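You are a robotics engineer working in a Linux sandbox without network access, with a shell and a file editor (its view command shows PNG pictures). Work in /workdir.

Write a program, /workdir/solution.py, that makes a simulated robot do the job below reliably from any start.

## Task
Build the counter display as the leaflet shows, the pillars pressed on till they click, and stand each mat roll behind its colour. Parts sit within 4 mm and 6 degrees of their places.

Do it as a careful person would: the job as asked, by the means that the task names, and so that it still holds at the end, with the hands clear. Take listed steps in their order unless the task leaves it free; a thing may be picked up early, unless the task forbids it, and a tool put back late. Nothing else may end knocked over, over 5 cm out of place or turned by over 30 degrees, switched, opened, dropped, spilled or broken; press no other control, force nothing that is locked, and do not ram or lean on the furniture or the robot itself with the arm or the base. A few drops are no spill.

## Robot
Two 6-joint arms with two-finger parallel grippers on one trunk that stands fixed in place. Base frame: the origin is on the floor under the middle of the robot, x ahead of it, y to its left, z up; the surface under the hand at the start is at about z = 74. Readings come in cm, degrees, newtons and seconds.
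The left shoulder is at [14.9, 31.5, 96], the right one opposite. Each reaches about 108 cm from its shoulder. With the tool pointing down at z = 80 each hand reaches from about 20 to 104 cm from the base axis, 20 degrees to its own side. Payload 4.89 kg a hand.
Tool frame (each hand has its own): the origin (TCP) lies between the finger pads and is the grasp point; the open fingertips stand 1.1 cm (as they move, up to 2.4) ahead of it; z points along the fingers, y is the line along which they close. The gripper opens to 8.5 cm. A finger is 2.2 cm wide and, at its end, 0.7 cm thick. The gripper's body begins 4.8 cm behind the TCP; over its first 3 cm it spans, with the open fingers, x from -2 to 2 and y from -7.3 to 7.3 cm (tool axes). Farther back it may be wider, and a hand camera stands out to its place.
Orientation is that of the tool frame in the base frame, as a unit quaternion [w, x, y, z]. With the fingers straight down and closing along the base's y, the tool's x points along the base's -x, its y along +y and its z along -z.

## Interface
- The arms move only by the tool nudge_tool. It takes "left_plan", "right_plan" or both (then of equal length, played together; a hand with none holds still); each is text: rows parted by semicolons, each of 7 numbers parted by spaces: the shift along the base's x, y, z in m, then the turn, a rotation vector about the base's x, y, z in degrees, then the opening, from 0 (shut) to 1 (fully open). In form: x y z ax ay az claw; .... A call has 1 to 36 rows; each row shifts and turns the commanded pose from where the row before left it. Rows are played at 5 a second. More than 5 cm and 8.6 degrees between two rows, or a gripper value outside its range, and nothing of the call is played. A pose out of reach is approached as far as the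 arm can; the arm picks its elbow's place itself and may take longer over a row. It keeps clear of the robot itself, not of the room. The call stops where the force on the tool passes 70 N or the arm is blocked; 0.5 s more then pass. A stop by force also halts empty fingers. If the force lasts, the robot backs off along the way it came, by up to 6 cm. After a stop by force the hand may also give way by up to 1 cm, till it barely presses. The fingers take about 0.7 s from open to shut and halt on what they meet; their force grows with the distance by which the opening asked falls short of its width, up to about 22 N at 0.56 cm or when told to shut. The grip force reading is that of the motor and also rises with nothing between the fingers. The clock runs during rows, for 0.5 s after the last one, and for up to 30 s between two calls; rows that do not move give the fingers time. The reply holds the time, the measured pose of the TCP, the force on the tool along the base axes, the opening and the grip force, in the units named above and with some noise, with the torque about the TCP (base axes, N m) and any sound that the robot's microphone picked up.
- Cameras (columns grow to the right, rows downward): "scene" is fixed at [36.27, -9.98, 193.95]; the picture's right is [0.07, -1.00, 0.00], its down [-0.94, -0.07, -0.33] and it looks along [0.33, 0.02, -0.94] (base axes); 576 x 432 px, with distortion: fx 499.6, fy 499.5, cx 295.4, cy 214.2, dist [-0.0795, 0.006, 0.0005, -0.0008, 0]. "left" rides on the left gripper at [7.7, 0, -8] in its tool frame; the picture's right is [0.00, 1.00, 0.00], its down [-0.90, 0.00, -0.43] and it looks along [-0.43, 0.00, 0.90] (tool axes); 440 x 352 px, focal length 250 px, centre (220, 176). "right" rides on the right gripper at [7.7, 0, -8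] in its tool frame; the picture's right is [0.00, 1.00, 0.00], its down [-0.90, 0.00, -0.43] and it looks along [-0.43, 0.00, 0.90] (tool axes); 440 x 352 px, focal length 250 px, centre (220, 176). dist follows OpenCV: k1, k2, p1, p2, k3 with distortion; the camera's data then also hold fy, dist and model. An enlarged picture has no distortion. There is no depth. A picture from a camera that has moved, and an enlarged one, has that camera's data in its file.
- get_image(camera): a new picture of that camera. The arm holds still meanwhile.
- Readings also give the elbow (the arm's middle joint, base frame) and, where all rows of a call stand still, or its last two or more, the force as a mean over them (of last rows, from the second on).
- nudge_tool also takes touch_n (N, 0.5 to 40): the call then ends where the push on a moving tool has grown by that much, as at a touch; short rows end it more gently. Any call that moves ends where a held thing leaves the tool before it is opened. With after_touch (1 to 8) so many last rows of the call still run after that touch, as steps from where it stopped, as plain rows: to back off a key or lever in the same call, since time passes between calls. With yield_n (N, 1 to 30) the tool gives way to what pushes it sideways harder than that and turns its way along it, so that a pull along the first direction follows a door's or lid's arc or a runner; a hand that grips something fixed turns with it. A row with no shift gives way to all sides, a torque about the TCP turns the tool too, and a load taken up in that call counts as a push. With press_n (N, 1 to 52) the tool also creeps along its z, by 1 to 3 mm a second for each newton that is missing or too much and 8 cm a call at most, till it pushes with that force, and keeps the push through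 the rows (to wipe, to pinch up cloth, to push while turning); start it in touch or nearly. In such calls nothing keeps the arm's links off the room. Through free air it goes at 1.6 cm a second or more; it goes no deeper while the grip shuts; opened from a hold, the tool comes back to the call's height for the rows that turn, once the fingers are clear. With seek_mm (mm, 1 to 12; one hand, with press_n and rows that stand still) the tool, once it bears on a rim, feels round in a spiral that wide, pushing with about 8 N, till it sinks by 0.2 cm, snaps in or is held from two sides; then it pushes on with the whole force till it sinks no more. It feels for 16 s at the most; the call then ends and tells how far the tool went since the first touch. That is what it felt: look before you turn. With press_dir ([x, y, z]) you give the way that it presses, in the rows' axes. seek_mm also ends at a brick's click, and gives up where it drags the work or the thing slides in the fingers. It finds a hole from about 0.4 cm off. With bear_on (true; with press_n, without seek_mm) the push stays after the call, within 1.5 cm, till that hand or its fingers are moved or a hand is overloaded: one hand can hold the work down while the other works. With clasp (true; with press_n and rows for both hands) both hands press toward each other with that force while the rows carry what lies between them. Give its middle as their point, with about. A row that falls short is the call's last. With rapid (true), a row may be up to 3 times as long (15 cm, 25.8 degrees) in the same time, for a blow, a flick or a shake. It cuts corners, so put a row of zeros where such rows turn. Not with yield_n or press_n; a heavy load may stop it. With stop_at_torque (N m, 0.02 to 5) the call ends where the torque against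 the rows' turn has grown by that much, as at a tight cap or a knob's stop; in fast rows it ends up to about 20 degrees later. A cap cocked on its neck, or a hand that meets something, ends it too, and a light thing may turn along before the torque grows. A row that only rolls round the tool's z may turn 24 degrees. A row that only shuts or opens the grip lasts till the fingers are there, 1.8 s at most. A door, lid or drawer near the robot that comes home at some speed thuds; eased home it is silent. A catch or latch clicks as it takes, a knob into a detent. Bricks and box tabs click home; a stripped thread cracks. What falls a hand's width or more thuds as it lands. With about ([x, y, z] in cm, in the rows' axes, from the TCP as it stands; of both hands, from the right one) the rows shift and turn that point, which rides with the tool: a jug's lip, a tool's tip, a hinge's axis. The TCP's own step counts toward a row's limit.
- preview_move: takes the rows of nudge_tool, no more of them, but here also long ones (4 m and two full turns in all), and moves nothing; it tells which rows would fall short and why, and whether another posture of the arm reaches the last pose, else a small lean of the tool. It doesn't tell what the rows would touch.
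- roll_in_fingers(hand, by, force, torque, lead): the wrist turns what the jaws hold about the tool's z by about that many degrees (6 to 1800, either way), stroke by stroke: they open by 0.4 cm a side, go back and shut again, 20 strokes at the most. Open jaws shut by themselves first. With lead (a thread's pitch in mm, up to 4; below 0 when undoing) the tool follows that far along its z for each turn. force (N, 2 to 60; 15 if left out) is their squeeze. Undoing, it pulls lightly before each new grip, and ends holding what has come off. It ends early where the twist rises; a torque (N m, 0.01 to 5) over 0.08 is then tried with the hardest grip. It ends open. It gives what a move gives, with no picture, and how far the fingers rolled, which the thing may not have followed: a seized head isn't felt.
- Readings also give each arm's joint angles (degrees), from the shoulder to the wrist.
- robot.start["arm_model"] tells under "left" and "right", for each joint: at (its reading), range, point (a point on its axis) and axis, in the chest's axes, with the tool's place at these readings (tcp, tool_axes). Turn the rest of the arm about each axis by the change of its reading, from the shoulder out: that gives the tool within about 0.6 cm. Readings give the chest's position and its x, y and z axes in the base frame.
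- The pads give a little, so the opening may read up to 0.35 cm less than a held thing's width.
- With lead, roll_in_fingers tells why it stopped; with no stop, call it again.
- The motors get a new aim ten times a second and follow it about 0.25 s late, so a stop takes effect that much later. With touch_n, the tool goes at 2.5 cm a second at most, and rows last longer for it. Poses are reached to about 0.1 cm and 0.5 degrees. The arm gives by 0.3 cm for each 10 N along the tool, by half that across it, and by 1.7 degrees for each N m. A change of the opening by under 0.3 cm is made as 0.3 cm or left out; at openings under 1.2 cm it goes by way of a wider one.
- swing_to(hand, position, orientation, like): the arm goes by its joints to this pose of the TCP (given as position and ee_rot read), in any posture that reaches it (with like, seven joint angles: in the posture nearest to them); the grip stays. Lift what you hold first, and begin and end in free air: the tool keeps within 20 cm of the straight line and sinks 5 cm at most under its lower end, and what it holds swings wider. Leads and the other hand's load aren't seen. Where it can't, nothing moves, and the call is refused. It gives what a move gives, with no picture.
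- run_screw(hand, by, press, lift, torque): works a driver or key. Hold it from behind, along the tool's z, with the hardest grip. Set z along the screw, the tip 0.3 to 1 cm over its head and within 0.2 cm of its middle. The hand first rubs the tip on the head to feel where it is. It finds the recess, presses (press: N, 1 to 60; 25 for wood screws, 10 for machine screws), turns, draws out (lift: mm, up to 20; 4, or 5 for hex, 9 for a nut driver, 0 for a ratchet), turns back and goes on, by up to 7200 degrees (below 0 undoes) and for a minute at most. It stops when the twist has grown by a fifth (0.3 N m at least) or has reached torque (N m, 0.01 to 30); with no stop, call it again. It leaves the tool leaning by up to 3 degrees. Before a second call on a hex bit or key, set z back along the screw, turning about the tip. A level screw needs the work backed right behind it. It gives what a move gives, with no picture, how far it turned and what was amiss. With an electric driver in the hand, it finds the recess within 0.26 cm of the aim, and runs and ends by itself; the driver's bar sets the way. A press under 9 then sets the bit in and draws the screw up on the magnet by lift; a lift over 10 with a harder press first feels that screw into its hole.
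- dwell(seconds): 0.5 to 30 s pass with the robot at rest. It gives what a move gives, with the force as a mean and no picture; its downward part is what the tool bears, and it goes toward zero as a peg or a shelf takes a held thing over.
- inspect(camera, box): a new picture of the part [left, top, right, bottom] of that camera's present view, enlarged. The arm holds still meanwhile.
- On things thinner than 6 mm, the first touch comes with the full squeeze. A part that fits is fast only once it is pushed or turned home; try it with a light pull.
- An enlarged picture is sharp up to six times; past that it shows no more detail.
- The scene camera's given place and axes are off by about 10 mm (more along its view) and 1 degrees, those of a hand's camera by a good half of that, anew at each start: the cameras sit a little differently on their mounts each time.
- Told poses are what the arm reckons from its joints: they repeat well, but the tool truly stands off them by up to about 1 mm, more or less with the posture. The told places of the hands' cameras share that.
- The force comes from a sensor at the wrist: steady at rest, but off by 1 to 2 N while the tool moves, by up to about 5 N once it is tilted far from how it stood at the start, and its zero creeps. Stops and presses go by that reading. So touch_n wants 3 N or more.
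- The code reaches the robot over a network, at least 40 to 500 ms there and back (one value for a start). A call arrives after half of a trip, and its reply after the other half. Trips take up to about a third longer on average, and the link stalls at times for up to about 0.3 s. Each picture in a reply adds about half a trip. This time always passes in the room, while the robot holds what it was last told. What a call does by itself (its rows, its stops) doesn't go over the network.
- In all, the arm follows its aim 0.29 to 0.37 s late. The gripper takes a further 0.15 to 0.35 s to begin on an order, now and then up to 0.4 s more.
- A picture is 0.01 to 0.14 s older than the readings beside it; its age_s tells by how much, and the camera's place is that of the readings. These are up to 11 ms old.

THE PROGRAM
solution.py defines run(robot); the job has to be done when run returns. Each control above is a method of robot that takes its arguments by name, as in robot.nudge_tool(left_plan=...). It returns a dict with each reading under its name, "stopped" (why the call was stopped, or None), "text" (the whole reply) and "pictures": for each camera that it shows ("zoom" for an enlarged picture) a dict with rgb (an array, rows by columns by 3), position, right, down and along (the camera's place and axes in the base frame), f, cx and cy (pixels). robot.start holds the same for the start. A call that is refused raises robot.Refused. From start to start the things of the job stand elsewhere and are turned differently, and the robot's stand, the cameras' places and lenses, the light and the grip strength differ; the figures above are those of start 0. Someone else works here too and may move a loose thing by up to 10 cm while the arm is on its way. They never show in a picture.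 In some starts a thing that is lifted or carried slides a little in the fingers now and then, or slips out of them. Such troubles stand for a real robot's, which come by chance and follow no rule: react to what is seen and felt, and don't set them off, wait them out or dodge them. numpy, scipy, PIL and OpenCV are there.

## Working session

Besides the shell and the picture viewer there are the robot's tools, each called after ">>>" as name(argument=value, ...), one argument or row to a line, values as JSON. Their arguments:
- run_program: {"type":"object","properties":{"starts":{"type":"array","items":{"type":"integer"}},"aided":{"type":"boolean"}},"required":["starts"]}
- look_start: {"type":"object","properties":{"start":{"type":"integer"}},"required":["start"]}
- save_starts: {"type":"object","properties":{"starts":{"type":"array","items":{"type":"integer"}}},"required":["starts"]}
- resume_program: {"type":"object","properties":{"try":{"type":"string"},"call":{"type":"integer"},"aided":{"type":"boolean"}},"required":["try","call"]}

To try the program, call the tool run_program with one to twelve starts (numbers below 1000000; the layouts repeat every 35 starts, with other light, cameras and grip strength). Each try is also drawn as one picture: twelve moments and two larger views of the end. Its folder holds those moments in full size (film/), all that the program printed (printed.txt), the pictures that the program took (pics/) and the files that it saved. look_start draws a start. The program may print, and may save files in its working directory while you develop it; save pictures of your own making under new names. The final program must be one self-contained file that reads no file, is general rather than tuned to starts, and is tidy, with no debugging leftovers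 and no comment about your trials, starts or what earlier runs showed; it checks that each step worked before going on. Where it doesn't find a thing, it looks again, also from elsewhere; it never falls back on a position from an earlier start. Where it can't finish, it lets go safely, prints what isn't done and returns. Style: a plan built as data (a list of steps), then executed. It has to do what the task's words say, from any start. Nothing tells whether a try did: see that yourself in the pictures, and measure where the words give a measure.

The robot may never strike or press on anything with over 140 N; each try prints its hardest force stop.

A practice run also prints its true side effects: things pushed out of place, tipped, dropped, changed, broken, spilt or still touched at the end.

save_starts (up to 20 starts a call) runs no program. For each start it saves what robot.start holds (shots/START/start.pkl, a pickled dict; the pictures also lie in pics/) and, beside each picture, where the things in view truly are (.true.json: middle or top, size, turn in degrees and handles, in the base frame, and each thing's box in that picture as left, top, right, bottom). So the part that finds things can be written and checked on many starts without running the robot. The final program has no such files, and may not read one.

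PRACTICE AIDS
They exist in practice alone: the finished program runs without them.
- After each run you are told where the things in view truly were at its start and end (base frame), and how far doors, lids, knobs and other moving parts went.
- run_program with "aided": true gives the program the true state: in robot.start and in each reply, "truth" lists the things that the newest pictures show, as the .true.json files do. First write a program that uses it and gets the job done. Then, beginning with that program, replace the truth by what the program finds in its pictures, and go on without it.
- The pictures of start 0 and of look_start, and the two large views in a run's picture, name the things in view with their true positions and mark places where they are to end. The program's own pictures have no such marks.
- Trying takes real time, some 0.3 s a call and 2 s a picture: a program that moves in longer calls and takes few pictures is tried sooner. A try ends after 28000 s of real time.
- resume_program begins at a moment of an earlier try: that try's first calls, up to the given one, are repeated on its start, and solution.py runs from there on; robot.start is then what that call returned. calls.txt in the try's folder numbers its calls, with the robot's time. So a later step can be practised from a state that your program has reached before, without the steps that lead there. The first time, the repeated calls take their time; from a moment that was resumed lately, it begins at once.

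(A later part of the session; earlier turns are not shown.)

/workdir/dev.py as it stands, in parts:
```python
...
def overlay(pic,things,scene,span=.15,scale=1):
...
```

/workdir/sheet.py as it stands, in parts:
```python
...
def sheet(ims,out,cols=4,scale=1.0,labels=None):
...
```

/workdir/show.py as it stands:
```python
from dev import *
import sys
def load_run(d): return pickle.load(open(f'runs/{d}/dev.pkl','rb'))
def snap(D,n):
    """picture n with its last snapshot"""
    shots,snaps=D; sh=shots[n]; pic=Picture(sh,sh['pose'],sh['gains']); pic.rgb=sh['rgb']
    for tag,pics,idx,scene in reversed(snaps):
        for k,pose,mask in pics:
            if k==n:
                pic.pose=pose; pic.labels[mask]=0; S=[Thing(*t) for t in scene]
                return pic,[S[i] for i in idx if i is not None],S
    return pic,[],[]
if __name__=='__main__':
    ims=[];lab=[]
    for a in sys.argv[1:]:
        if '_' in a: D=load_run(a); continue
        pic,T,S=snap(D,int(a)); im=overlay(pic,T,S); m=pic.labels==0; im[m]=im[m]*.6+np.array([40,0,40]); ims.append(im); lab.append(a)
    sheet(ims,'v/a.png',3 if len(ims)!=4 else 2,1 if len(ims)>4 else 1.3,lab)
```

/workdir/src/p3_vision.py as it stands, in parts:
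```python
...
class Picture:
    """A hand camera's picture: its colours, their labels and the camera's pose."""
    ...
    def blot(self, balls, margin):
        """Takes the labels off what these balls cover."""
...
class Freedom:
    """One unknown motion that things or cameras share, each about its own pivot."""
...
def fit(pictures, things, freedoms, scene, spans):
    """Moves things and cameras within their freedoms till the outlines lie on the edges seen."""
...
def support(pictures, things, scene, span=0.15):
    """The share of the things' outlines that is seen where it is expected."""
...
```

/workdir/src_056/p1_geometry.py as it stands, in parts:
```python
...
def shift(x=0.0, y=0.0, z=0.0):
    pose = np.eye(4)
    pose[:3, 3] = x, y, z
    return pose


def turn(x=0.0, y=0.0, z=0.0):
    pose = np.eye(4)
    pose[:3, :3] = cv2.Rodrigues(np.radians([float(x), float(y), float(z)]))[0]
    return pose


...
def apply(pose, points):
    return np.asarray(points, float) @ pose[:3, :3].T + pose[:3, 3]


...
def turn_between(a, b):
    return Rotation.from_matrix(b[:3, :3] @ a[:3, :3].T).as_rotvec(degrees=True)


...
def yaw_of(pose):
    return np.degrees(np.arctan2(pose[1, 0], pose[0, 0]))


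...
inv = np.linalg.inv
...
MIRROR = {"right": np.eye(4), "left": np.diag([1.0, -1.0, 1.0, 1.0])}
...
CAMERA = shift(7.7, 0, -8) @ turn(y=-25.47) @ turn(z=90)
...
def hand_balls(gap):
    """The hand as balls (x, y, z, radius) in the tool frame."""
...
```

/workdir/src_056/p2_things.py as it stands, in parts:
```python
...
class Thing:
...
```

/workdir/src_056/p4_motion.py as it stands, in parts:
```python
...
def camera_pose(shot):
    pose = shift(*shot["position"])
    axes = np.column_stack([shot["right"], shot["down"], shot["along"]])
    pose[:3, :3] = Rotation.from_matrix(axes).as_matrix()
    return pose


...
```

```bash
cd /workdir && python3 sm.py 057; awk '/STEP the deck/{f=1} /STEP the (front|back)/{f=0} f' runs/057_start182/log.txt | cut -c1-215 | head -70
```

```text
start169 P1:L15 P2:L30 P3:R45 P4:R45 do:R-0L0(moved) fp:L20 bp:L20 fp:L20 bp:L20 fr:L20 br:L20 hc:L55(DRAG DRAG) 713.4s  | pill0.16/0x4 deck0.00/0x1 roll0.20/0x6 card0.00/0x1 
start174 P1:L15 P2:L15 P3:L15 P4:R65 do:R0 fp:L20 bp:L20 fp:L20 bp:L20 fr:L20 br:L20 hc:L0 666.4s  | pill0.10/0x4 deck0.00/0x1 roll0.19/0x6 card0.02/0x1 
start175 P1:R15 P2:R15 P3:R45 P4:R45 do:R-0 fr:R20 br:R20 fp:L20 bp:L20 fp:L20 bp:R20 hc:L40 597.2s  | pill0.12/0x4 deck0.00/0x1 roll0.14/0x6 card0.05/0x1 
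start176 P1:R15 P2:R15 P3:R15 P4:L45 do:R0L30(moved) bp:R20 bp:L20 fp:L20 br:L20 fp:L20 fr:L20 hc:L55 656.1s  | pill0.12/0x4 deck0.10/0x1 roll0.17/0x6 card0.04/0x1 
start177 P1:L15 P2:R15 P3:R15 P4:R45 do:R-0 br:L20 fr:L20 bp:L20 fp:L20 bp:L20 fp:L20 hc:L55 610.0s  | pill0.18/0x4 deck0.10/0x1 roll0.20/0x6 card0.10/0x1 
start178 P1:R15 P2:L15 P3:R15 P4:R15 do:R0 fp:R20 fp:R20 fr:R20 bp:L20 bp:L20 br:L20 hc:L55 604.8s  | pill0.11/0x4 deck0.10/0x1 roll0.16/0x6 card0.16/0x1 
start179 P1:R15 P2:R15 P3:R15 P4:R45 do:R-0 br:R20 fr:L20 bp:L20 fp:L20 bp:R20 fp:L20 hc:L20 621.1s  | pill0.05/0x4 deck0.00/0x1 roll0.19/0x6 card0.10/0x1 
start180 P1:L30 P2:R15 P3:L45 P4:L45 do:R-0x12(slid5.8/0 ! the deck does not go in) do:R0 fr:L20 br:L20 fp:L20 bp:L20 fp:L20 bp:L20 hc:L55x0(! the card is not where it was) hc:L40 1078.5s  | pill0.10/0x4 deck0.10/0x1 roll0.17/0x6 card0.07/0x1 
start181 P1:L15 P2:R15 P3:L15 P4:R15 do:R-0 br:R20 bp:R20 fr:L20 bp:R20 fp:L20 fp:L20 hc:L-40 657.7s  | pill0.12/0x4 deck0.00/0x1 roll0.23/0x6 card0.09/0x1 
start182 P1:R30(seek) P2:R15 P3:R15 P4:R45 do:R15x12(slid0.7/1 ! the deck does not go in) do:R0x12(! the deck does not go in) do:R30x12(! the deck does not go in) do:R15x5 fp:R20 bp:L20(slid1.3/0) fp:L20 bp:L20(slid1.4/3) fr:L20 br:L20 hc:L20x2 1517.0s  | pill0.13/0x4 deck0.14/0x1 roll0.16/0x6 card0.25/0x1 
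start183 P1:L15 P2:R15(seek) P3:L15 P4:L15 do:R-0x0 do:R15 fp:R20 bp:L20 fp:L20 bp:L20 fr:R20 br:L20x0 br:x0(! no red roll is to be seen) br:x0(! no red roll is to be seen) br:x0(! no red roll is to be seen) br:x0(! no red roll is to be seen) 1060.6s  | pill0.06/0x4 deck0.00/0x1 roll145.05/90x6 card33.41/0x1 
start184 P1:L30 P2:L30(seek) P3:L15 P4:L45 do:R0L0(moved) fp:L20 bp:L20 fp:L20 bp:L20 fr:L20 br:L20 hc:L55(slid1.9/0) 627.0s  | pill0.08/0x4 deck0.10/0x1 roll0.21/0x6 card0.28/2x1 
 311.9 #111 STEP the deck on the pillars
 317.1 #112   PICK deck right grip 22 tilt 15 at [87.33 -34.20 74] cost 0.2
 317.1 #113    settle deck True pic 30 moved [.01 .02 0] sup 0.72 err [.04 .12 0] yaw 0.4 tilt 0.0/0
 321.6 #115    . r 5 None   p [92.76, -32.61, 77.41] F [-0.5, -0.3, -0.2] gap 3.8
 334.9 #122   sight True pic 31 inhand [.14 -.22 -.65] [-.94 .26 .15] sup 0.66 carrier [-.23 -1.11] 0.28 sup 0.91 err [-.37 -.12 .50] yaw -0.2 tilt 0.9/0 | err [-.07 -1 0] yaw -0.1
 338.8 #125   sight True pic 33 inhand [-.11 -.01 .14] [.06 .05 -.08] sup 0.82 carrier [.08 .14] 0.09 sup 0.92 err [-.26 -.14 .40] yaw 0.3 tilt 0.2/1 | err [.01 -.86 0] yaw 0.0
 342.9 #128   sight True pic 35 inhand [.05 -.02 -.24] [-.24 0 .24] sup 0.65 carrier [-.06 -.16] -0.05 sup 0.88 err [-.33 -.16 .56] yaw 0.1 tilt 0.1/1 | err [-.05 -1.03 0] yaw -0.0
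 346.6 #131   sight True pic 37 inhand [.01 0 -.01] [0 -.02 -.03] sup 0.54 carrier [-.03 .03] -0.03 sup 0.86 err [-.33 -.10 .58] yaw -0.2 tilt 0.2/1 | err [-.08 -1 0] yaw -0.1
 351.7 #133   . r 6    p [85.04, 2.66, 86.61] F [-1.1, -1.1, 0.7] gap 1.48
 353.2 #136   sight True pic 39 inhand [-.03 .01 .06] [-.37 .41 -.01] sup 0.57 carrier [.03 .01] 0.01 sup 0.91 err [-.29 -.12 .52] yaw 0.4 tilt 0.5/1 | err [-.05 -.99 0] yaw -0.1
 358.3 #138   . r 6    p [85.03, 2.64, 86.6] F [-0.6, -1.4, 0.7] gap 1.48
 359.7 #141   sight True pic 41 inhand [-.01 0 -.06] [-.08 .14 .03] sup 0.64 carrier [.01 -.08] -0.04 sup 0.91 err [-.35 -.15 .59] yaw -0.2 tilt 0.3/1 | err [-.04 -1.07 0] yaw -0.1
 366.2 #144   . r 6    p [85.37, 2.81, 86.57] F [-0.5, -1.2, 0.1] gap 1.48
 367.6 #147   sight True pic 43 inhand [0 -.01 .03] [-.09 .36 -.06] sup 0.67 carrier [-.01 .09] 0.02 sup 0.90 err [-.36 -.15 .54] yaw -0.2 tilt 0.8/1 | err [-.04 -.97 0] yaw -0.1
 371.6 #150   sight True pic 45 inhand [.05 0 -.02] [.02 .12 .06] sup 0.67 carrier [-.07 -.01] -0.01 sup 0.88 err [-.39 -.10 .55] yaw -0.3 tilt 0.1/1 | err [-.12 -.98 0] yaw -0.1
 377.9 #153   . r 6    p [84.92, 2.36, 86.6] F [0.1, -1.6, -0.4] gap 1.48
 379.4 #156   sight True pic 47 inhand [-.05 .01 0] [.08 .10 -.01] sup 0.64 carrier [.04 -.04] -0.04 sup 0.91 err [-.39 -.09 .59] yaw -0.3 tilt 0.2/1 | err [-.08 -1.02 0] yaw -0.1
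 383.3 #159   sight True pic 49 inhand [0 -.01 -.02] [-.15 .27 .02] sup 0.65 carrier [0 .02] 0.07 sup 0.87 err [-.35 -.09 .56] yaw -0.2 tilt 0.5/1 | err [-.08 -1 0] yaw -0.1
 389.7 #162   . r 6    p [84.94, 2.99, 86.6] F [-0.7, -1.3, 0.8] gap 1.48
 391.2 #165   sight True pic 51 inhand [-.03 .02 .02] [.25 .05 -.07] sup 0.65 carrier [.03 -.04] -0.08 sup 0.91 err [-.32 -.11 .64] yaw 0.3 tilt 0.6/1 | err [-.05 -1.05 0] yaw -0.1
 395.1 #168   sight True pic 53 inhand [.02 -.02 0] [-.16 .33 .07] sup 0.63 carrier [-.02 .03] 0.09 sup 0.86 err [-.39 -.17 .55] yaw -0.3 tilt 0.5/1 | err [-.07 -1.02 0] yaw -0.0
 401.2 #171   . r 6    p [85.24, 2.37, 86.59] F [-0.5, -0.9, 0.2] gap 1.48
 402.7 #174   sight True pic 55 inhand [-.03 .01 .03] [.07 .20 .01] sup 0.65 carrier [-.01 0] -0.03 sup 0.91 err [-.36 -.18 .59] yaw -0.3 tilt 0.2/1 | err [-.07 -1.01 0] yaw -0.1
 406.6 #177   sight True pic 57 inhand [.03 -.01 -.04] [-.14 .07 .02] sup 0.63 carrier [-.04 .05] 0.01 sup 0.86 err [-.41 -.13 .55] yaw -0.3 tilt 0.1/1 | err [-.11 -.97 0] yaw -0.1
 412.8 #180   . r 6    p [85.34, 2.66, 86.56] F [-0.3, -0.9, 0.3] gap 1.48
 414.3 #183   sight True pic 59 inhand [0 .01 .02] [.07 .25 -.01] sup 0.65 carrier [.02 -.06] -0.03 sup 0.90 err [-.40 -.12 .61] yaw 0.0 tilt 0.3/1 | err [-.09 -1.03 0] yaw -0.1
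 418.1 #186   sight True pic 61 inhand [-.04 -.01 .03] [.01 .11 -.04] sup 0.63 carrier [.02 .06] 0.05 sup 0.85 err [-.31 -.11 .58] yaw -0.1 tilt 0.2/1 | err [-.07 -.97 0] yaw -0.0
 424.3 #189   . r 6    p [84.72, 2.77, 86.57] F [0.0, -1.1, -0.2] gap 1.48
 425.8 #192   sight True pic 63 inhand [-.05 0 -.02] [.08 .34 .01] sup 0.64 carrier [.02 -.04] -0.03 sup 0.91 err [-.34 -.13 .58] yaw -0.1 tilt 0.7/1 | err [-.04 -1.01 0] yaw -0.1
 429.4 #195   sight True pic 65 inhand [.03 -.01 0] [-.10 .16 -.02] sup 0.63 carrier [-.02 .03] 0.02 sup 0.87 err [-.31 -.08 .55] yaw 0.4 tilt 0.1/1 | err [-.07 -.99 0] yaw -0.1
 435.9 #198   . r 6    p [85.61, 2.57, 86.57] F [-0.7, -1.6, -0.4] gap 1.48
 437.4 #201   sight True pic 67 inhand [-.01 .01 .02] [-.03 .34 .04] sup 0.64 carrier [.04 -.02] 0.01 sup 0.92 err [-.35 -.08 .51] yaw -0.1 tilt 0.4/1 | err [-.03 -1 0] yaw -0.0
 441.2 #204   sight True pic 69 inhand [0 -.01 -.03] [.04 .04 -.03] sup 0.63 carrier [-.06 .02] -0.03 sup 0.87 err [-.37 -.14 .56] yaw -0.1 tilt 0.4/1 | err [-.09 -.98 0] yaw -0.1
 447.6 #207   . r 6    p [85.13, 3.25, 86.53] F [0.4, -0.6, 0.0] gap 1.48
 449.1 #210   sight True pic 71 inhand [.01 .02 .01] [.22 .27 -.15] sup 0.67 carrier [0 -.01] -0.01 sup 0.90 err [-.35 -.12 .62] yaw -0.0 tilt 0.4/1 | err [-.09 -.99 0] yaw -0.1
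 453.0 #213   sight True pic 73 inhand [-.03 -.02 -.02] [-.10 .11 .11] sup 0.61 carrier [.01 -.01] 0.02 sup 0.86 err [-.37 -.17 .54] yaw -0.1 tilt 0.4/1 | err [-.08 -1 0] yaw -0.1
 459.4 #216   . r 6    p [84.43, 2.77, 86.55] F [-0.1, -0.8, 0.1] gap 1.48
 460.9 #219   sight True pic 75 inhand [-.01 .01 0] [-.15 .45 .07] sup 0.62 carrier [.01 -.03] 0.05 sup 0.92 err [-.39 -.16 .59] yaw -0.1 tilt 0.4/1 | err [-.07 -1.03 0] yaw -0.0
 464.3 #222   sight True pic 77 inhand [-.05 .02 .01] [.45 -.27 -.24] sup 0.61 carrier [.03 .04] -0.08 sup 0.87 err [-.27 -.16 .65] yaw -0.0 tilt 0.7/1 | err [-.04 -.99 0] yaw -0.1
 470.8 #225   . r 6    p [84.87, 2.08, 86.53] F [-0.1, -1.0, -0.3] gap 1.51
 472.3 #226   !! put_in Trouble the deck does not go in
 482.8 #230    . r 8 None   p [87.14, -28.33, 79.52] F [0.8, -0.7, -1.7] gap 1.48
 484.8 #231    . r 4    p [87.2, -28.31, 77.41] F [0.6, -0.9, -0.3] gap 1.48
 490.3 #234   set_down -> 
 490.3 #234  put_down -> 
 490.3 #234 free_hands -> 
 531.1 #248  LOCATE True base* 0.84 pill* 0.72 pill* 0.87 pill* 0.84 pill* 0.82 deck 0.98 leaf 0.81 card 0.82 [-.60 -.04 0] red  0.71 pink 0.71 [-.53 -.10 0] purp 0.58 [-.35 .12 0] pink 0.71 [-.37 -.01 0] purp 0.73 
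 531.1 #248 STEP the deck on the pillars
 551.9 #250   PICK deck right grip 6 tilt 0 at [88.02 -34.02 74] cost 0.0
 551.9 #251    settle deck True pic 86 moved [-.02 0 0] sup 0.85 err [.01 .08 0] yaw 0.2 tilt 0.0/0
 556.4 #253    . r 5 None   p [85.0, -28.33, 77.25] F [-0.2, 0.7, -0.4] gap 3.65
 569.0 #260   sight True pic 87 inhand [-.09 -.07 -.26] [.17 .16 .04] sup 0.88 carrier [.52 -.40] 0.36 sup 0.97 err [.02 -.03 .23] yaw -0.4 tilt 0.6/0 | err [.39 -.43 0] yaw 0.1
 576.3 #263   sight True pic 89 inhand [.01 -.01 0] [.07 .10 .01] sup 0.90 carrier [-.02 -.02] -0.06 sup 0.94 err [.02 -.11 .25] yaw 0.1 tilt 0.2/0 | err [.37 -.45 0] yaw 0.0
 584.7 #265   . r 6    p [82.83, 3.41, 86.37] F [-0.4, 0.2, 1.2] gap 1.48
 586.2 #268   sight True pic 91 inhand [-.01 .01 0] [.07 .32 -.05] sup 0.92 carrier [-.01 .03] 0.05 sup 0.94 err [.10 -.06 .28] yaw 0.1 tilt 0.6/1 | err [.36 -.42 0] yaw 0.1
 594.6 #270   . r 6    p [82.74, 3.5, 86.35] F [-0.5, -0.2, 0.3] gap 1.48
 596.1 #273   sight True pic 93 inhand [-.01 0 0] [-.10 .27 .01] sup 0.93 carrier [-.01 0] 0.01 sup 0.96 err [.09 -.06 .24] yaw 0.1 tilt 0.6/1 | err [.35 -.42 0] yaw 0.1
 602.5 #276   . r 6    p [83.01, 3.69, 86.33] F [-0.6, 0.2, 0.1] gap 1.48
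 604.0 #279   sight True pic 95 inhand [-.02 -.01 -.01] [.02 .25 .04] sup 0.93 carrier [.01 .02] 0.03 sup 0.97 err [.01 -.09 .30] yaw -0.4 tilt 0.7/1 | err [.37 -.40 0] yaw 0.1
 610.4 #282   sight True pic 97 inhand [.39 -.05 -.21] [-.39 .52 -.22] sup 0.94 carrier [-.09 -.16] -0.17 sup 0.95 err [-.33 -.06 .35] yaw 0.3 tilt 0.5/0 | err [.28 -.56 0] yaw -0.1
 617.0 #285   sight True pic 99 inhand [-.11 0 .05] [-.16 -.16 .16] sup 0.95 carrier [-.01 .01] -0.00 sup 0.95 err [-.28 -.09 .31] yaw 0.1 tilt 0.6/1 | err [.27 -.54 0] yaw -0.1
 620.7 #288   sight True pic 101 inhand [-.02 .03 .04] [.30 .02 -.01] sup 0.91 carrier [.01 -.01] 0.02 sup 0.94 err [-.25 -.01 .30] yaw -0.2 tilt 0.4/0 | err [.27 -.55 0] yaw -0.1
 626.6 #291   . r 6    p [82.72, 3.08, 86.36] F [0.0, -0.1, 1.4] gap 1.48
 628.1 #294   sight True pic 103 inhand [.07 -.02 -.07] [-.10 .67 -.09] sup 0.94 carrier [-.02 -.02] -0.03 sup 0.96 err [-.30 -.08 .36] yaw 0.3 tilt 0.9/1 | err [.25 -.58 0] yaw -0.1
 634.5 #297   sight True pic 105 inhand [-.08 .01 .04] [.14 -.04 .05] sup 0.91 carrier [.02 .02] 0.02 sup 0.95 err [-.25 -.03 .36] yaw -0.3 tilt 0.1/0 | err [.28 -.56 0] yaw -0.1
 640.5 #300   . r 6    p [82.86, 3.64, 86.35] F [-0.4, 0.3, -0.3] gap 1.48
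 642.0 #303   sight True pic 107 inhand [-.01 -.05 -.06] [-.45 .28 .17] sup 0.94 carrier [0 .04] 0.01 sup 0.95 err [-.21 -.09 .34] yaw 0.0 tilt 0.7/0 | err [.27 -.51 0] yaw -0.1
 645.2 #306   sight True pic 109 inhand [-.01 .05 .07] [.35 .18 -.12] sup 0.93 carrier [0 -.02] -0.00 sup 0.94 err [-.23 -.11 .37] yaw 0.1 tilt 0.4/1 | err [.27 -.53 0] yaw -0.1
 651.2 #309   . r 6    p [83.08, 3.1, 86.33] F [-0.9, -0.5, 0.6] gap 1.48
 652.7 #312   sight True pic 111 inhand [-.09 0 .03] [.09 .23 .12] sup 0.91 carrier [.03 .02] 0.05 sup 0.96 err [-.11 -.05 .30] yaw 0.1 tilt 0.4/0 | err [.31 -.51 0] yaw -0.0
```

```bash
cd /workdir && awk '/STEP the deck/{f=1} /STEP the (front|back)/{f=0} f' runs/057_start180/log.txt | cut -c1-215 | head -70; grep -B8 -A6 "roll has slipped" runs/057_start183/log.txt | cut -c1-215
```

```text
 311.4 #104 STEP the deck on the pillars
 321.5 #106   PICK deck right grip 21 tilt -0 at [78.89 -31.27 74] cost 0.2
 321.5 #107    settle deck True pic 26 moved [-.21 .01 0] sup 0.96 err [-.42 .04 0] yaw -0.7 tilt 0.0/0
 327.0 #109    . r 5 None   p [84.32, -30.67, 77.24] F [0.3, 0.3, 0.9] gap 3.55
 344.3 #116   sight True pic 27 inhand [.22 .12 -.13] [.06 .49 .05] sup 0.79 carrier [.01 .22] 0.09 sup 0.97 err [-.15 .08 .10] yaw 0.5 tilt 0.2/0 | err [.12 .05 0] yaw -0.3
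 352.6 #119   sight True pic 29 inhand [.01 .01 .02] [.10 -.01 -.02] sup 0.91 carrier [-.01 -.02] -0.05 sup 0.95 err [-.12 .08 .09] yaw 0.5 tilt 0.2/0 | err [.11 .03 0] yaw -0.4
 358.7 #121   . r 6    p [78.62, 1.16, 86.13] F [-1.6, 0.1, -1.3] gap 1.47
 360.4 #124   sight True pic 31 inhand [.02 -.02 -.03] [0 -.10 .02] sup 0.89 carrier [.01 -.02] 0.16 sup 0.96 err [-.19 .15 .15] yaw 0.3 tilt 0.5/1 | err [.12 .02 0] yaw -0.2
 368.2 #127   sight True pic 33 inhand [0 .01 -.03] [.08 -.05 -.09] sup 0.91 carrier [0 .01] 0.01 sup 0.95 err [-.15 .14 .10] yaw -0.2 tilt 0.2/0 | err [.11 .02 0] yaw -0.2
 377.9 #129   . r 6    p [78.69, 1.03, 86.17] F [-1.9, 0.2, -0.6] gap 1.47
 379.5 #132   sight True pic 35 inhand [0 .01 .05] [-.01 -.01 .03] sup 0.89 carrier [.01 -.05] 0.08 sup 0.95 err [-.18 .09 .10] yaw -0.0 tilt 0.6/1 | err [.13 -.02 0] yaw -0.1
 383.9 #135   sight True pic 37 inhand [5.77 .11 .10] [-.25 -.29 .22] sup 0.68 carrier [-.04 .14] 0.02 sup 0.72 err [-3.90 4.44 -.01] yaw -0.2 tilt 0.5/1 | err [.09 .11 0] yaw -0.1
 393.4 #138   sight True pic 39 inhand [-.01 -.01 .03] [.06 .06 .05] sup 0.49 carrier [-.02 .02] 0.09 sup 0.96 err [-3.86 4.42 .04] yaw -0.3 tilt 0.3/0 | err [.07 .13 0] yaw 0.0
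 401.2 #141   . r 6    p [82.77, -3.29, 86.33] F [-0.1, 0.2, 0.4] gap 1.47
 402.9 #144   sight True pic 41 inhand [0 0 .03] [-.02 -.16 -.03] sup 0.55 carrier [.01 -.03] -0.03 sup 0.95 err [-3.87 4.41 -.01] yaw -0.3 tilt 0.2/0 | err [.08 .09 0] yaw -0.0
 407.0 #147   sight True pic 43 inhand [0 .01 -.03] [.05 .16 -.04] sup 0.55 carrier [0 -.01] -0.05 sup 0.96 err [-3.91 4.42 .08] yaw 0.3 tilt 0.1/0 | err [.08 .08 0] yaw -0.1
 414.5 #150   . r 6    p [82.11, -3.5, 86.32] F [0.2, 0.2, -0.6] gap 1.47
 416.1 #153   sight True pic 45 inhand [0 0 0] [-.02 -.26 -.03] sup 0.56 carrier [0 .01] -0.00 sup 0.96 err [-3.97 4.40 -.01] yaw 0.1 tilt 0.3/1 | err [.08 .09 0] yaw -0.1
 420.3 #156   sight True pic 47 inhand [0 0 0] [.02 -.08 -.01] sup 0.56 carrier [0 .01] 0.02 sup 0.96 err [-3.93 4.41 .08] yaw 0.1 tilt 0.2/0 | err [.08 .10 0] yaw -0.1
 427.6 #159   . r 6    p [82.59, -3.09, 86.3] F [-0.2, 0.3, -0.1] gap 1.47
 429.3 #162   sight True pic 49 inhand [.02 .01 .01] [.03 -.41 .04] sup 0.54 carrier [-.01 -.01] 0.03 sup 0.95 err [-3.88 4.44 -.03] yaw 0.0 tilt 0.6/1 | err [.08 .09 0] yaw -0.0
 436.9 #165   . r 6    p [82.42, -3.74, 86.22] F [-0.2, 0.5, -1.1] gap 1.47
 438.7 #168   sight True pic 51 inhand [.08 -.02 -.04] [-.05 -2.60 .07] sup 0.57 carrier [-.01 -.01] -0.02 sup 0.96 err [-3.88 4.40 -.30] yaw -0.1 tilt 2.9/3 | err [.07 .08 0] yaw -0.0
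 442.7 #171   sight True pic 53 inhand [.03 .01 -.03] [.01 -.12 -.03] sup 0.56 carrier [-.01 .03] 0.01 sup 0.95 err [-3.90 4.43 .12] yaw -0.1 tilt 0.3/0 | err [.06 .11 0] yaw -0.0
 450.2 #174   . r 6    p [82.72, -3.66, 86.24] F [0.2, -0.1, -0.2] gap 1.47
 451.8 #177   sight True pic 55 inhand [-.01 .01 .03] [.01 -.27 -.07] sup 0.53 carrier [.02 .01] 0.02 sup 0.95 err [-3.98 4.41 0] yaw -0.5 tilt 0.2/0 | err [.08 .12 0] yaw -0.0
 455.9 #180   sight True pic 57 inhand [.01 -.01 0] [0 -.28 .04] sup 0.55 carrier [-.01 -.02] -0.01 sup 0.95 err [-3.94 4.45 .05] yaw -0.0 tilt 0.3/0 | err [.07 .10 0] yaw -0.0
 463.3 #183   . r 6    p [82.32, -3.27, 86.22] F [0.4, 0.5, -1.0] gap 1.47
 465.0 #186   sight True pic 59 inhand [.02 .01 -.01] [-.03 -.80 -.10] sup 0.55 carrier [.02 -.02] -0.05 sup 0.95 err [-3.92 4.40 -.06] yaw 0.0 tilt 1.1/2 | err [.08 .08 0] yaw -0.1
 469.2 #189   sight True pic 61 inhand [.04 -.01 -.04] [.07 -.41 .09] sup 0.56 carrier [-.02 .02] 0.03 sup 0.95 err [-3.99 4.45 .02] yaw -0.0 tilt 0.3/0 | err [.06 .10 0] yaw -0.0
 476.7 #192   . r 6    p [82.99, -3.96, 86.25] F [-0.3, 0.4, 0.0] gap 1.47
 478.4 #195   sight True pic 63 inhand [.02 0 -.01] [-.06 -.37 .01] sup 0.59 carrier [0 .01] 0.03 sup 0.96 err [-3.95 4.42 -.03] yaw -0.0 tilt 0.3/1 | err [.06 .11 0] yaw -0.0
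 482.4 #198   sight True pic 65 inhand [.01 0 -.01] [-.02 -.19 -.01] sup 0.61 carrier [0 .01] 0.00 sup 0.96 err [-3.92 4.48 .01] yaw 0.0 tilt 0.5/1 | err [.06 .12 0] yaw -0.0
 489.9 #201   . r 6    p [83.07, -3.14, 86.26] F [-0.4, 0.2, 0.9] gap 1.47
 491.6 #204   sight True pic 67 inhand [.02 0 0] [.06 -.25 .05] sup 0.61 carrier [.01 -.01] 0.02 sup 0.95 err [-3.98 4.51 .03] yaw -0.0 tilt 0.2/0 | err [.06 .11 0] yaw 0.0
 496.1 #207   sight True pic 69 inhand [-.01 0 0] [.02 -.04 -.03] sup 0.62 carrier [-.01 .01] -0.02 sup 0.95 err [-3.97 4.48 .08] yaw -0.0 tilt 0.3/0 | err [.06 .12 0] yaw -0.0
 503.5 #210   . r 6    p [82.18, -3.08, 86.26] F [-0.3, 0.3, -1.0] gap 1.47
 505.2 #213   sight True pic 71 inhand [0 .01 .02] [-.15 -.71 -.08] sup 0.60 carrier [0 .01] -0.00 sup 0.95 err [-3.89 4.49 -.08] yaw 0.0 tilt 0.9/1 | err [.06 .12 0] yaw -0.0
 509.4 #216   sight True pic 73 inhand [.03 0 -.04] [.03 -.24 .09] sup 0.60 carrier [-.01 0] 0.02 sup 0.95 err [-3.97 4.51 .08] yaw -0.1 tilt 0.3/0 | err [.05 .12 0] yaw 0.0
 520.7 #219   . r 6    p [82.16, -3.97, 86.18] F [-0.7, 0.8, 0.4] gap 1.47
 522.4 #220   !! put_in Trouble the deck does not go in
 535.0 #224    . r 8 None   p [71.95, -27.87, 79.23] F [-1.1, 0.5, -1.2] gap 1.47
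 537.3 #225    . r 4    p [71.68, -28.02, 77.17] F [-0.7, 0.4, -0.9] gap 1.47
 543.2 #228   set_down -> 
 543.2 #228  put_down -> 
 543.2 #228 free_hands -> 
 589.1 #242   settle deck False pic 76 moved [0 0 0] sup 0.35 err [5.37 2.82 0] yaw 0.0 tilt 0.0/0
 589.1 #242  LOCATE True base* 0.95 pill* 0.90 pill* 0.88 pill* 0.88 pill* 0.88 leaf 0.76 card 0.82 red  0.77 pink 0.77 purp 0.60 red  0.71 pink 0.70 purp 0.65 roll 0.92 deck 0.99
 589.1 #242 STEP the deck on the pillars
 610.7 #244   PICK deck right grip 20 tilt 0 at [74.57 -32.76 74] cost 0.1
 610.7 #245    settle deck True pic 82 moved [-.05 .11 0] sup 0.96 err [-.27 .15 0] yaw -0.1 tilt 0.0/0
 616.2 #247    . r 5 None   p [71.72, -27.75, 77.25] F [-0.2, 0.5, 0.8] gap 3.65
 632.2 #254   sight True pic 83 inhand [.16 .18 -.04] [-.09 -.10 .42] sup 0.90 carrier [-.25 -.17] -0.08 sup 0.96 err [-.34 -.17 .06] yaw -0.4 tilt 0.1/0 | err [-.30 -.23 0] yaw -0.4
 636.9 #257   sight True pic 85 inhand [.01 0 .01] [-.09 -.06 -.03] sup 0.92 carrier [-.01 0] 0.04 sup 0.93 err [-.38 -.18 .01] yaw -0.4 tilt 0.1/0 | err [-.30 -.23 0] yaw -0.4
 643.3 #259   . r 6    p [78.45, 1.09, 85.21] F [0.8, 0.3, -1.3] gap 1.47
 643.3 #261   sight True pic 87 inhand [.02 .01 .03] [.03 -.02 0] sup 0.96 carrier [-.06 -.01] -0.16 sup 0.75 err [-.33 -.20 0] yaw -0.5 tilt 0.2/0 | err [-.36 -.24 0] yaw -0.5
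 652.9 #266   CHECK pic 89 lean [-.08 .05] sup 0.94 carrier 0.77 err [-.22 -.20 0] yaw -0.6 tilt 0.0/0
 552.2 #219   sight True pic 53 inhand [-.02 -.01 .07] [-.07 .05 .04] sup 0.65 carrier [-.01 -.03] 0.01 sup 0.97 err [.17 .10 -.15] tilt 0.2/0 | err [.03 .03 0] yaw -0.3
 559.8 #221   . r 6    p [68.11, -10.42, 89.01] F [-1.1, 0.4, -0.7] gap 2.72
 564.9 #225   CHECK pic 54 lean [-.87 -.15] sup 0.83 carrier 0.96 err [.11 0 0] tilt 0.0/0
 564.9 #225 STEP the back red roll
 575.1 #227   PICK red roll left grip 4 tilt 20 at [67.57 17.98 74.60] cost 0.0
 575.1 #228    settle red roll True pic 55 moved [-.05 .02 0] sup 0.71 err [.03 0 0] tilt 0.0/0
 579.9 #230    . l 5 None   p [67.24, 18.17, 88.37] F [0.2, 0.1, 0.5] gap 4.73
 588.3 #234     . l None stopped in row 9 (left hand): the held thing left the tool; the commanded pose is now the measured one   p [68.46, -4.39, 105.91] F [0.2, -0.3, 0.4] gap 0.0
 588.3 #234     !! travel Trouble the red roll has slipped out of the fingers
 588.3 #234 free_hands -> 
 593.9 #235   . l None None heard thud p [44.99, 54.97, 110.02] F [0.3, 0.3, 0.0] gap 0.0
 629.3 #248  LOCATE False base* 0.57 pill* 0.39 pill* 0.28 pill* 0.58 pill* 0.74 deck* 0.94 purp* 0.57 purp* 0.61 pink* 0.71 pink* 0.76 red * 0.69 leaf 0.83 card 0.85 roll 0.96
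 683.0 #262  LOCATE False base* 0.69 pill* 0.49 pill* 0.35 pill* 0.58 pill* 0.68 deck* 0.95 purp* 0.61 purp* 0.65 pink* 0.75 pink* 0.76 red * 0.72 leaf 0.76 [.31 -.01 -.05] card 0.86 roll 0.97
 683.0 #262 STEP the back red roll
 683.0 #262   !! fetch Trouble no red roll is to be seen
```

```bash
cd /workdir && head -40 runs/057_start182/log.txt | cut -c1-330; python3 show.py 057_start182 $(seq 0 13)
```

```text
  79.0 #32   LOCATE False base* 0.84 deck 0.86 leaf 0.82 card 0.75 [-.45 -.10 0] red  0.56 pink 0.59 [-.47 .04 0] purp 0.62 [-.45 -.01 0] pink 0.49 purp 0.57 [-.51 -.04 0] roll 0.69 pill 0.86 pill 0.81 pill 0.88 pill 0.81
 145.5 #46   LOCATE True base* 0.84 deck 0.91 leaf 0.78 card 0.68 red  0.59 pink 0.60 [-.38 .15 0] purp 0.56 pink 0.55 purp 0.60 roll 0.73 pill 0.89 pill 0.84 pill 0.87 pill 0.86 red  0.58
 145.5 #46  STEP pillar 1 on its stud
 184.5 #48    PICK pillar right grip 5 tilt 30 at [66.71 -29.57 74] cost 0.0
 184.5 #49     settle pillar True pic 20 moved [-.03 .04 0] sup 0.93 err [-.02 .08 .05] tilt 0.0/0
 189.0 #51     . r 5 None   p [66.34, -29.51, 79.01] F [-0.8, -1.8, 0.2] gap 3.77
 198.2 #56    sight True pic 21 inhand [-.01 .04 .22] [.21 -.05 -.12] sup 0.91 carrier [.06 .02] -0.21 sup 0.95 err [.17 .07 -.21] tilt 0.1/0 | err [-.08 .03 0] yaw 0.2
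 202.3 #58    . r 9    p [95.43, 1.65, 82.04] F [0.8, -1.3, 1.5] gap 1.97
 206.0 #59    . r SEEK stopped in row 3 (right hand): it sank and bears again, or is held from two sides; the commanded pose is now the measured one heard snap p [95.52, 1.62, 81.04] F [0.6, -1.6, 1.7] gap 1.97
 206.0 #59   press_home -> True
 211.2 #62  STEP pillar 2 on its stud
 215.7 #63    PICK pillar right grip 4 tilt 15 at [72.44 -32.54 74] cost 0.0
 215.7 #64     settle pillar True pic 22 moved [-.03 -.07 0] sup 0.92 err [.01 -.01 .05] tilt 0.0/0
 220.5 #66     . r 5 None   p [72.27, -32.73, 79.06] F [-0.2, -1.3, 0.4] gap 3.77
 228.9 #71    sight True pic 23 inhand [-.06 .04 .20] [.03 -.06 -.01] sup 0.90 carrier [-.09 -.06] -0.42 sup 0.94 err [.03 .07 -.13] tilt 0.2/0 | err [-.07 -.03 0] yaw -0.2
 231.2 #73    sight True pic 24 inhand [0 0 -.01] [.07 .03 0] sup 0.88 carrier [-.02 -.06] 0.07 sup 0.94 err [.06 .02 -.18] tilt 0.2/0 | err [-.09 -.08 0] yaw -0.2
 235.3 #75    . r 9    p [93.68, -9.61, 81.22] F [0.3, -0.5, 1.2] gap 2.0
 237.5 #76    . r 20  heard snap p [93.73, -9.59, 81.08] F [-0.2, -0.1, 2.8] gap 2.0
 237.5 #76   press_home -> True
 242.8 #79  STEP pillar 3 on its stud
 246.9 #80    PICK pillar right grip 4 tilt 15 at [71.85 -14.93 74] cost 0.0
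 246.9 #81     settle pillar True pic 25 moved [.02 .12 0] sup 0.94 err [-.03 -.01 .05] tilt 0.0/0
 251.6 #83     . r 5 None   p [71.73, -14.85, 79.12] F [-0.2, -1.2, 0.2] gap 3.8
 259.1 #88    sight True pic 26 inhand [-.05 .04 .16] [.13 -.08 -.03] sup 0.90 carrier [.03 .04] -0.19 sup 0.91 err [.01 .06 -.19] tilt 0.2/0 | err [.04 .05 0] yaw -0.4
 263.5 #90    . r 9    p [75.16, 4.94, 81.23] F [0.5, -0.1, 1.3] gap 2.0
 265.4 #91    . r 20  heard snap p [75.15, 4.99, 81.12] F [-0.1, -0.6, 1.2] gap 2.0
 265.4 #91   press_home -> True
 270.4 #94  STEP pillar 4 on its stud
 276.7 #96     settle pillar True pic 27 moved [0 0 0] sup 0.85 err [.02 -.05 0] tilt 90.0/90
 276.7 #96    examine -> 
 285.1 #97    PICK pillar right grip 10 tilt 45 at [72.02 -28.41 75] cost 0.2
 285.1 #98     settle pillar True pic 28 moved [-.01 -.12 0] sup 0.95 err [-.01 -.17 0] tilt 90.0/90
 289.8 #100    . r 5 None   p [70.8, -22.88, 76.67] F [-1.2, -0.9, -0.6] gap 3.77
 300.0 #105   sight True pic 29 inhand [-.15 .04 .04] [.53 -.14 -.55] sup 0.92 carrier [.12 .05] 0.01 sup 0.94 err [.18 .15 .01] tilt 0.5/0 | err [.16 .11 0] yaw -0.3
 304.6 #107   . r 9    p [71.99, -6.77, 81.94] F [0.8, -1.3, 1.7] gap 1.97
 306.7 #108   . r 20  heard snap p [71.98, -6.74, 81.76] F [1.0, -1.4, 0.9] gap 1.97
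 306.7 #108  press_home -> True
 311.9 #111 STEP the deck on the pillars
 317.1 #112   PICK deck right grip 22 tilt 15 at [87.33 -34.20 74] cost 0.2
 317.1 #113    settle deck True pic 30 moved [.01 .02 0] sup 0.72 err [.04 .12 0] yaw 0.4 tilt 0.0/0
```

View /workdir/v/a.png

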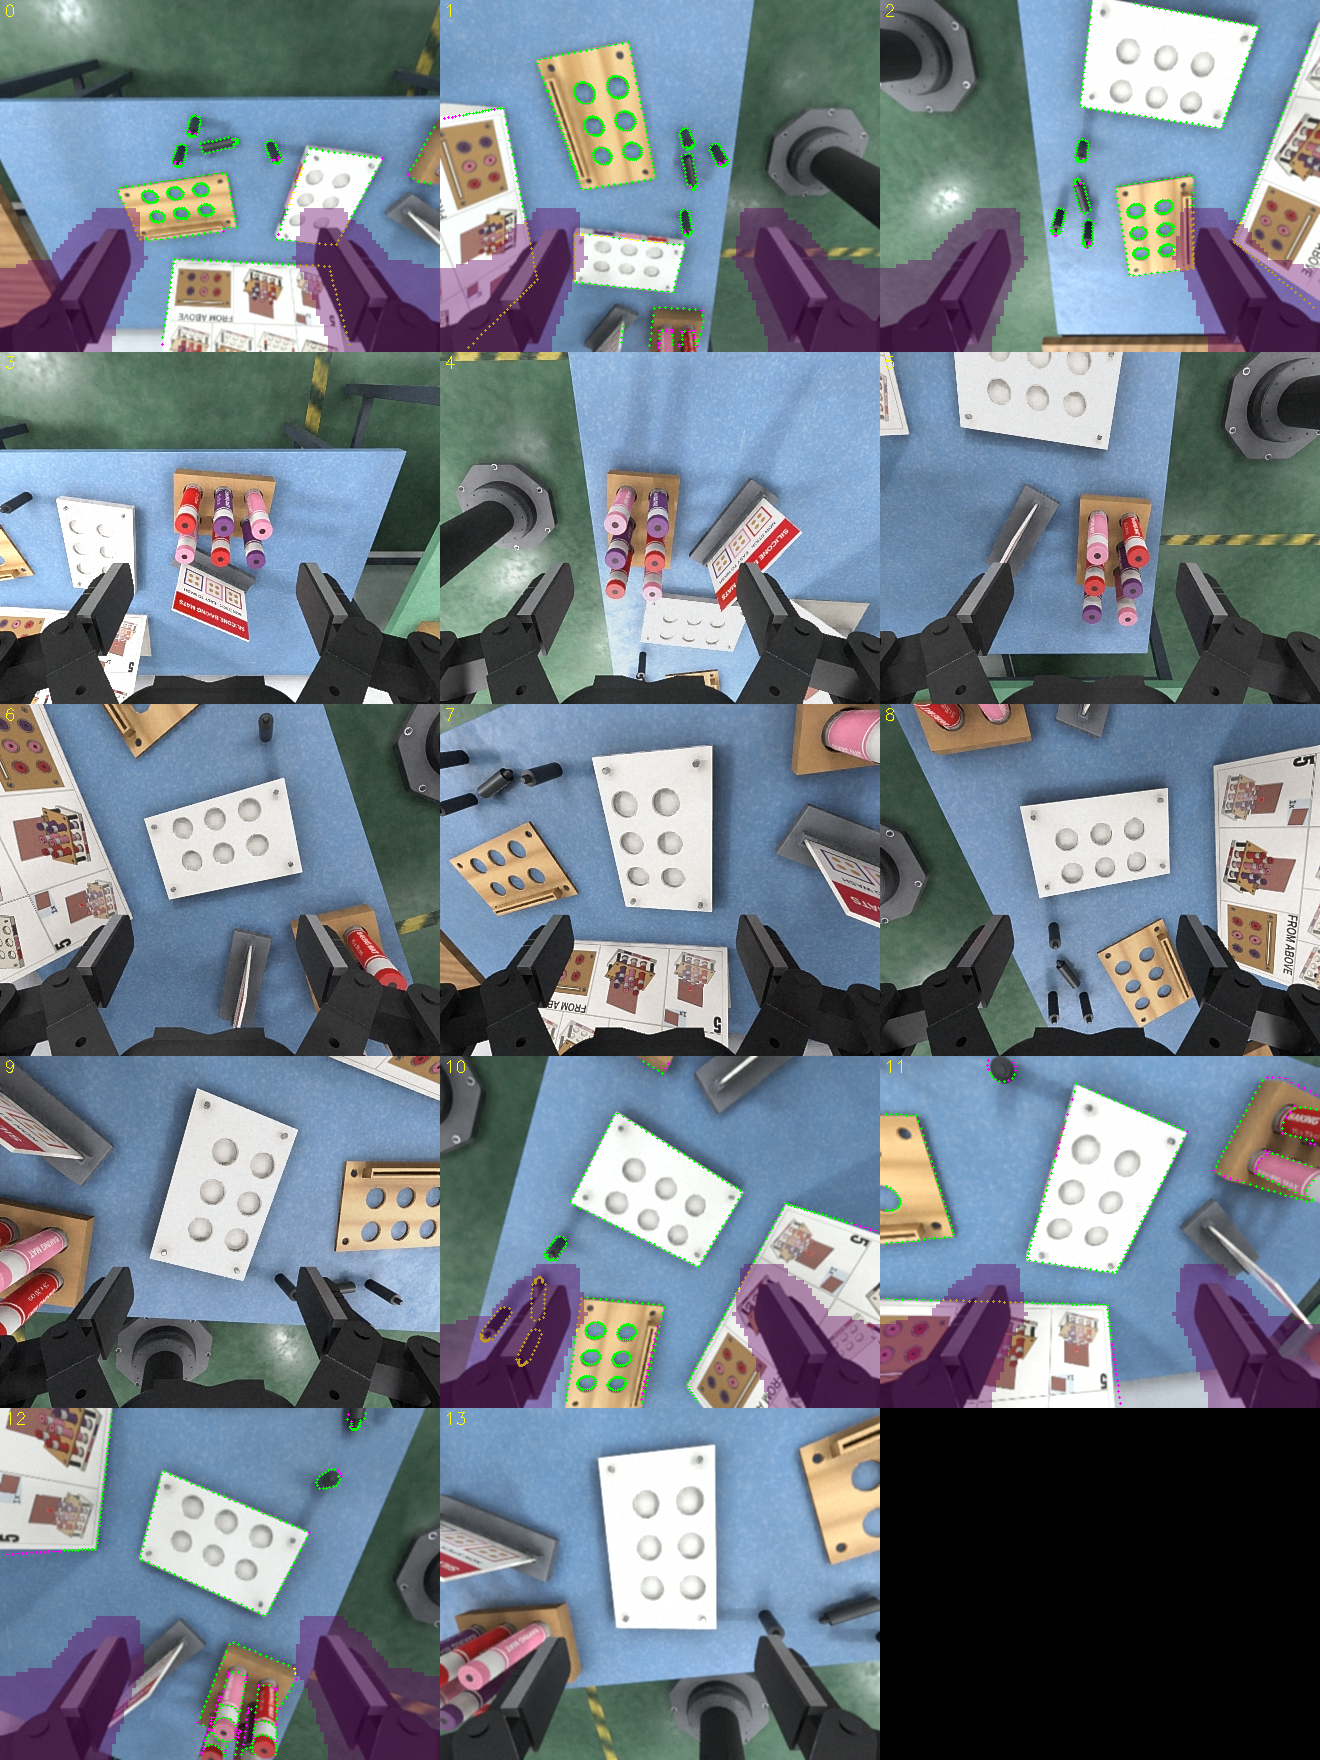

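```bash
cd /workdir && cat > cal.py <<'EOF'
from show import *
NAMES={'display base':('base',1.5),'hole deck':('deck',1.3)}
def raw(D,n):
    sh=D[0][n]; pic=Picture(sh,sh['pose'].copy(),sh['gains']); pic.rgb=sh['rgb']
    return pic
def calib_pictures(D):
    """the 14 first pictures with the poses as told (without mount), hands blotted"""
    out={'right':[],'left':[]}
    for n in range(14):
        side='right' if n<3 or n>=10 else 'left'
        sh=D[0][n]; pic=Picture(sh,camera_pose(sh),sh['gains']); pic.rgb=sh['rgb']; pic.n=n
        out[side].append(pic)
    return out
def truth_things(D):
    T={}
    for n in range(14):
        for t in D[0][n]['truth']:
            if t['name'] in NAMES: T.setdefault(t['name'],t)
    return [Thing(NAMES[k][0],shift(*t['centre'][:2],74)@turn(z=t['yaw'])) for k,t in T.items()]
if __name__=='__main__':
    D=load_run(sys.argv[1])
    tag,pics,idx,scene=[s for s in D[1] if s[0]=='locate'][0]
    S=[Thing(*t) for t in scene]
    for t in S: print(t.kind,t.pose[:3,3],yaw_of(t.pose))
    print([(t.kind,t.pose[:3,3],yaw_of(t.pose)) for t in truth_things(D)])
    for n in range(20): print(n,(D[0][n]['pose']-camera_pose(D[0][n]))[:3,3],turn_between(np.eye(4),inv(camera_pose(D[0][n]))@D[0][n]['pose']))
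EOF
python3 cal.py 057_start182; grep -n "camera_shift" src/*.py
```

```text
base [84.66 -2.18 74.  ] -8.622820428049984
deck [ 87.31 -34.19  74.  ] -80.85516086457626
leaflet [115.66 -17.05  74.  ] -94.35677903192386
card [90.85 23.4  75.6 ] -119.6861897380465
red roll [69.91 19.81 74.6 ] 0.0
pink roll [70.53 31.44 74.6 ] 0.0
purple roll [69.95 25.59 74.6 ] 0.0
pink roll [75.67 19.33 74.6 ] 0.0
purple roll [76.19 30.86 74.6 ] 0.0
roll holder [73.17 25.26 74.  ] 84.49394828939693
pillar [ 71.91 -28.49  75.  ] -78.58308424973774
pillar [ 71.84 -14.9   74.  ] 0.0
pillar [ 72.39 -32.49  74.  ] 0.0
pillar [ 66.67 -29.56  74.  ] 0.0
card holder [90.85 23.4  74.  ] -119.6861897380465
[('base', array([84.8, -2.2, 74. ]), np.float64(-9.0)), ('deck', array([ 87.3, -34.3,  74. ]), np.float64(-81.0))]
0 [-0.08 -0.17 -0.51] [-0.38  0.06  0.26]
1 [-0.   -0.12 -0.51] [-0.38  0.06  0.26]
2 [-0.16 -0.05 -0.51] [-0.38  0.06  0.26]
3 [-1.02  0.02  2.32] [-0.36 -0.1  -0.33]
4 [-0.45  0.39  2.36] [-0.36 -0.1  -0.33]
5 [-0.55 -0.45  2.36] [-0.36 -0.1  -0.33]
6 [-0.81 -0.05  2.39] [-0.36 -0.1  -0.33]
7 [-0.98  0.44  2.25] [-0.36 -0.1  -0.33]
8 [-0.68  0.27  2.38] [-0.36 -0.1  -0.33]
9 [-0.39  0.17  2.41] [-0.36 -0.1  -0.33]
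10 [-0.13  0.01 -0.5 ] [-0.38  0.06  0.26]
11 [-0.07 -0.07 -0.52] [-0.38  0.06  0.26]
12 [ 0.1  -0.14 -0.47] [-0.38  0.06  0.26]
13 [ 0.06  0.03 -0.47] [-0.38  0.06  0.26]
14 [-0.08 -0.17 -0.51] [-0.38  0.06  0.26]
15 [-0.03 -0.01 -0.51] [-0.38  0.06  0.26]
16 [-0.07 -0.17 -0.51] [-0.38  0.06  0.26]
17 [-1.02  0.03  2.32] [-0.36 -0.1  -0.33]
18 [-0.44 -0.33  2.39] [-0.36 -0.1  -0.33]
19 [-1.01  0.12  2.32] [-0.36 -0.1  -0.33]
src/p4_motion.py:25:        self.camera_shift = shift(*self.tool[:3, 3] - told_tool[:3, 3])
src/p4_motion.py:115:        camera = self.camera_shift @ camera_pose(shot)
```

```bash
cd /workdir && cat > cal2.py <<'EOF'
from cal import *
D=load_run(sys.argv[1])
tag,pics,idx,scene=[s for s in D[1] if s[0]=='locate'][0]
S=[Thing(*t) for t in scene]; marks=S[:2]
TT=truth_things(D)
for m in marks:
    t=[t for t in TT if t.kind==m.kind][0]
    m.pose=min((t.pose,t.pose@turn(z=180)),key=lambda p:np.abs(p-m.pose).sum())
def pics_of(side):
    out=[]
    for n in range(14):
        if side==('right' if n<3 or n>=10 else 'left'):
            p=raw(D,n); b=hand_balls(8.5); b[:,:3]=apply(camera_pose(D[0][n])@inv(CAMERA),b[:,:3]); q=p.pose; p.pose=camera_pose(D[0][n]); p.blot(b,0.7); p.pose=q; p.n=n; out.append(p)
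    return out
ims=[]
for side in MIRROR:
    P=pics_of(side); p0=P[0].pose.copy()
    print(side,'as calibrated',[round(support([p],marks,S),2) for p in P])
    if side=='left': ims+=[overlay(p,S,S) for p in P[:6]]
    fit(P,marks,[Freedom(P,[2]*6)],S,(1.5,1,.7,.5,.3,.2,.15))
    d=inv(p0)@P[0].pose
    print(side,'true things',[round(support([p],marks,S),2) for p in P],d[:3,3],turn_between(np.eye(4),d))
    if side=='left': ims+=[overlay(p,S,S) for p in P[:6]]
sheet(ims,'v/a.png',3,1)
EOF
python3 cal2.py 057_start182; python3 cal2.py 057_start180;  python3 cal2.py 057_start182
```

```text
right as calibrated [np.float64(0.97), np.float64(0.98), np.float64(0.98), np.float64(0.94), np.float64(0.91), np.float64(0.94), np.float64(0.94)]
right true things [np.float64(0.97), np.float64(0.98), np.float64(0.98), np.float64(0.94), np.float64(0.91), np.float64(0.94), np.float64(0.96)] [-0.01  0.06 -0.03] [0.05 0.01 0.12]
left as calibrated [np.float64(0.91), np.float64(0.26), np.float64(0.29), np.float64(0.95), np.float64(0.58), np.float64(0.88), np.float64(0.75)]
left true things [np.float64(0.9), np.float64(0.29), np.float64(0.41), np.float64(0.52), np.float64(0.88), np.float64(0.98), np.float64(0.78)] [ 0.77 -0.37 -0.11] [-0.25 -0.53  0.14]
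right as calibrated [np.float64(0.98), np.float64(0.79), np.float64(0.96), np.float64(0.82), np.float64(0.66), np.float64(0.63), np.float64(0.96)]
right true things [np.float64(0.98), np.float64(0.87), np.float64(0.96), np.float64(0.88), np.float64(0.82), np.float64(0.67), np.float64(0.9)] [-0.07  0.28 -0.16] [ 0.27  0.05 -0.27]
left as calibrated [np.float64(0.9), np.float64(0.95), np.float64(0.93), np.float64(0.93), np.float64(0.98), np.float64(0.97), np.float64(0.97)]
left true things [np.float64(0.92), np.float64(0.97), np.float64(0.93), np.float64(0.93), np.float64(0.97), np.float64(0.98), np.float64(0.98)] [ 0.02 -0.02 -0.  ] [-0.02  0.01 -0.2 ]
right as calibrated [np.float64(0.97), np.float64(0.98), np.float64(0.98), np.float64(0.94), np.float64(0.91), np.float64(0.94), np.float64(0.94)]
right true things [np.float64(0.97), np.float64(0.98), np.float64(0.98), np.float64(0.94), np.float64(0.91), np.float64(0.94), np.float64(0.96)] [-0.01  0.06 -0.03] [0.05 0.01 0.12]
left as calibrated [np.float64(0.91), np.float64(0.26), np.float64(0.29), np.float64(0.95), np.float64(0.58), np.float64(0.88), np.float64(0.75)]
left true things [np.float64(0.9), np.float64(0.29), np.float64(0.41), np.float64(0.52), np.float64(0.88), np.float64(0.98), np.float64(0.78)] [ 0.77 -0.37 -0.11] [-0.25 -0.53  0.14]
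```

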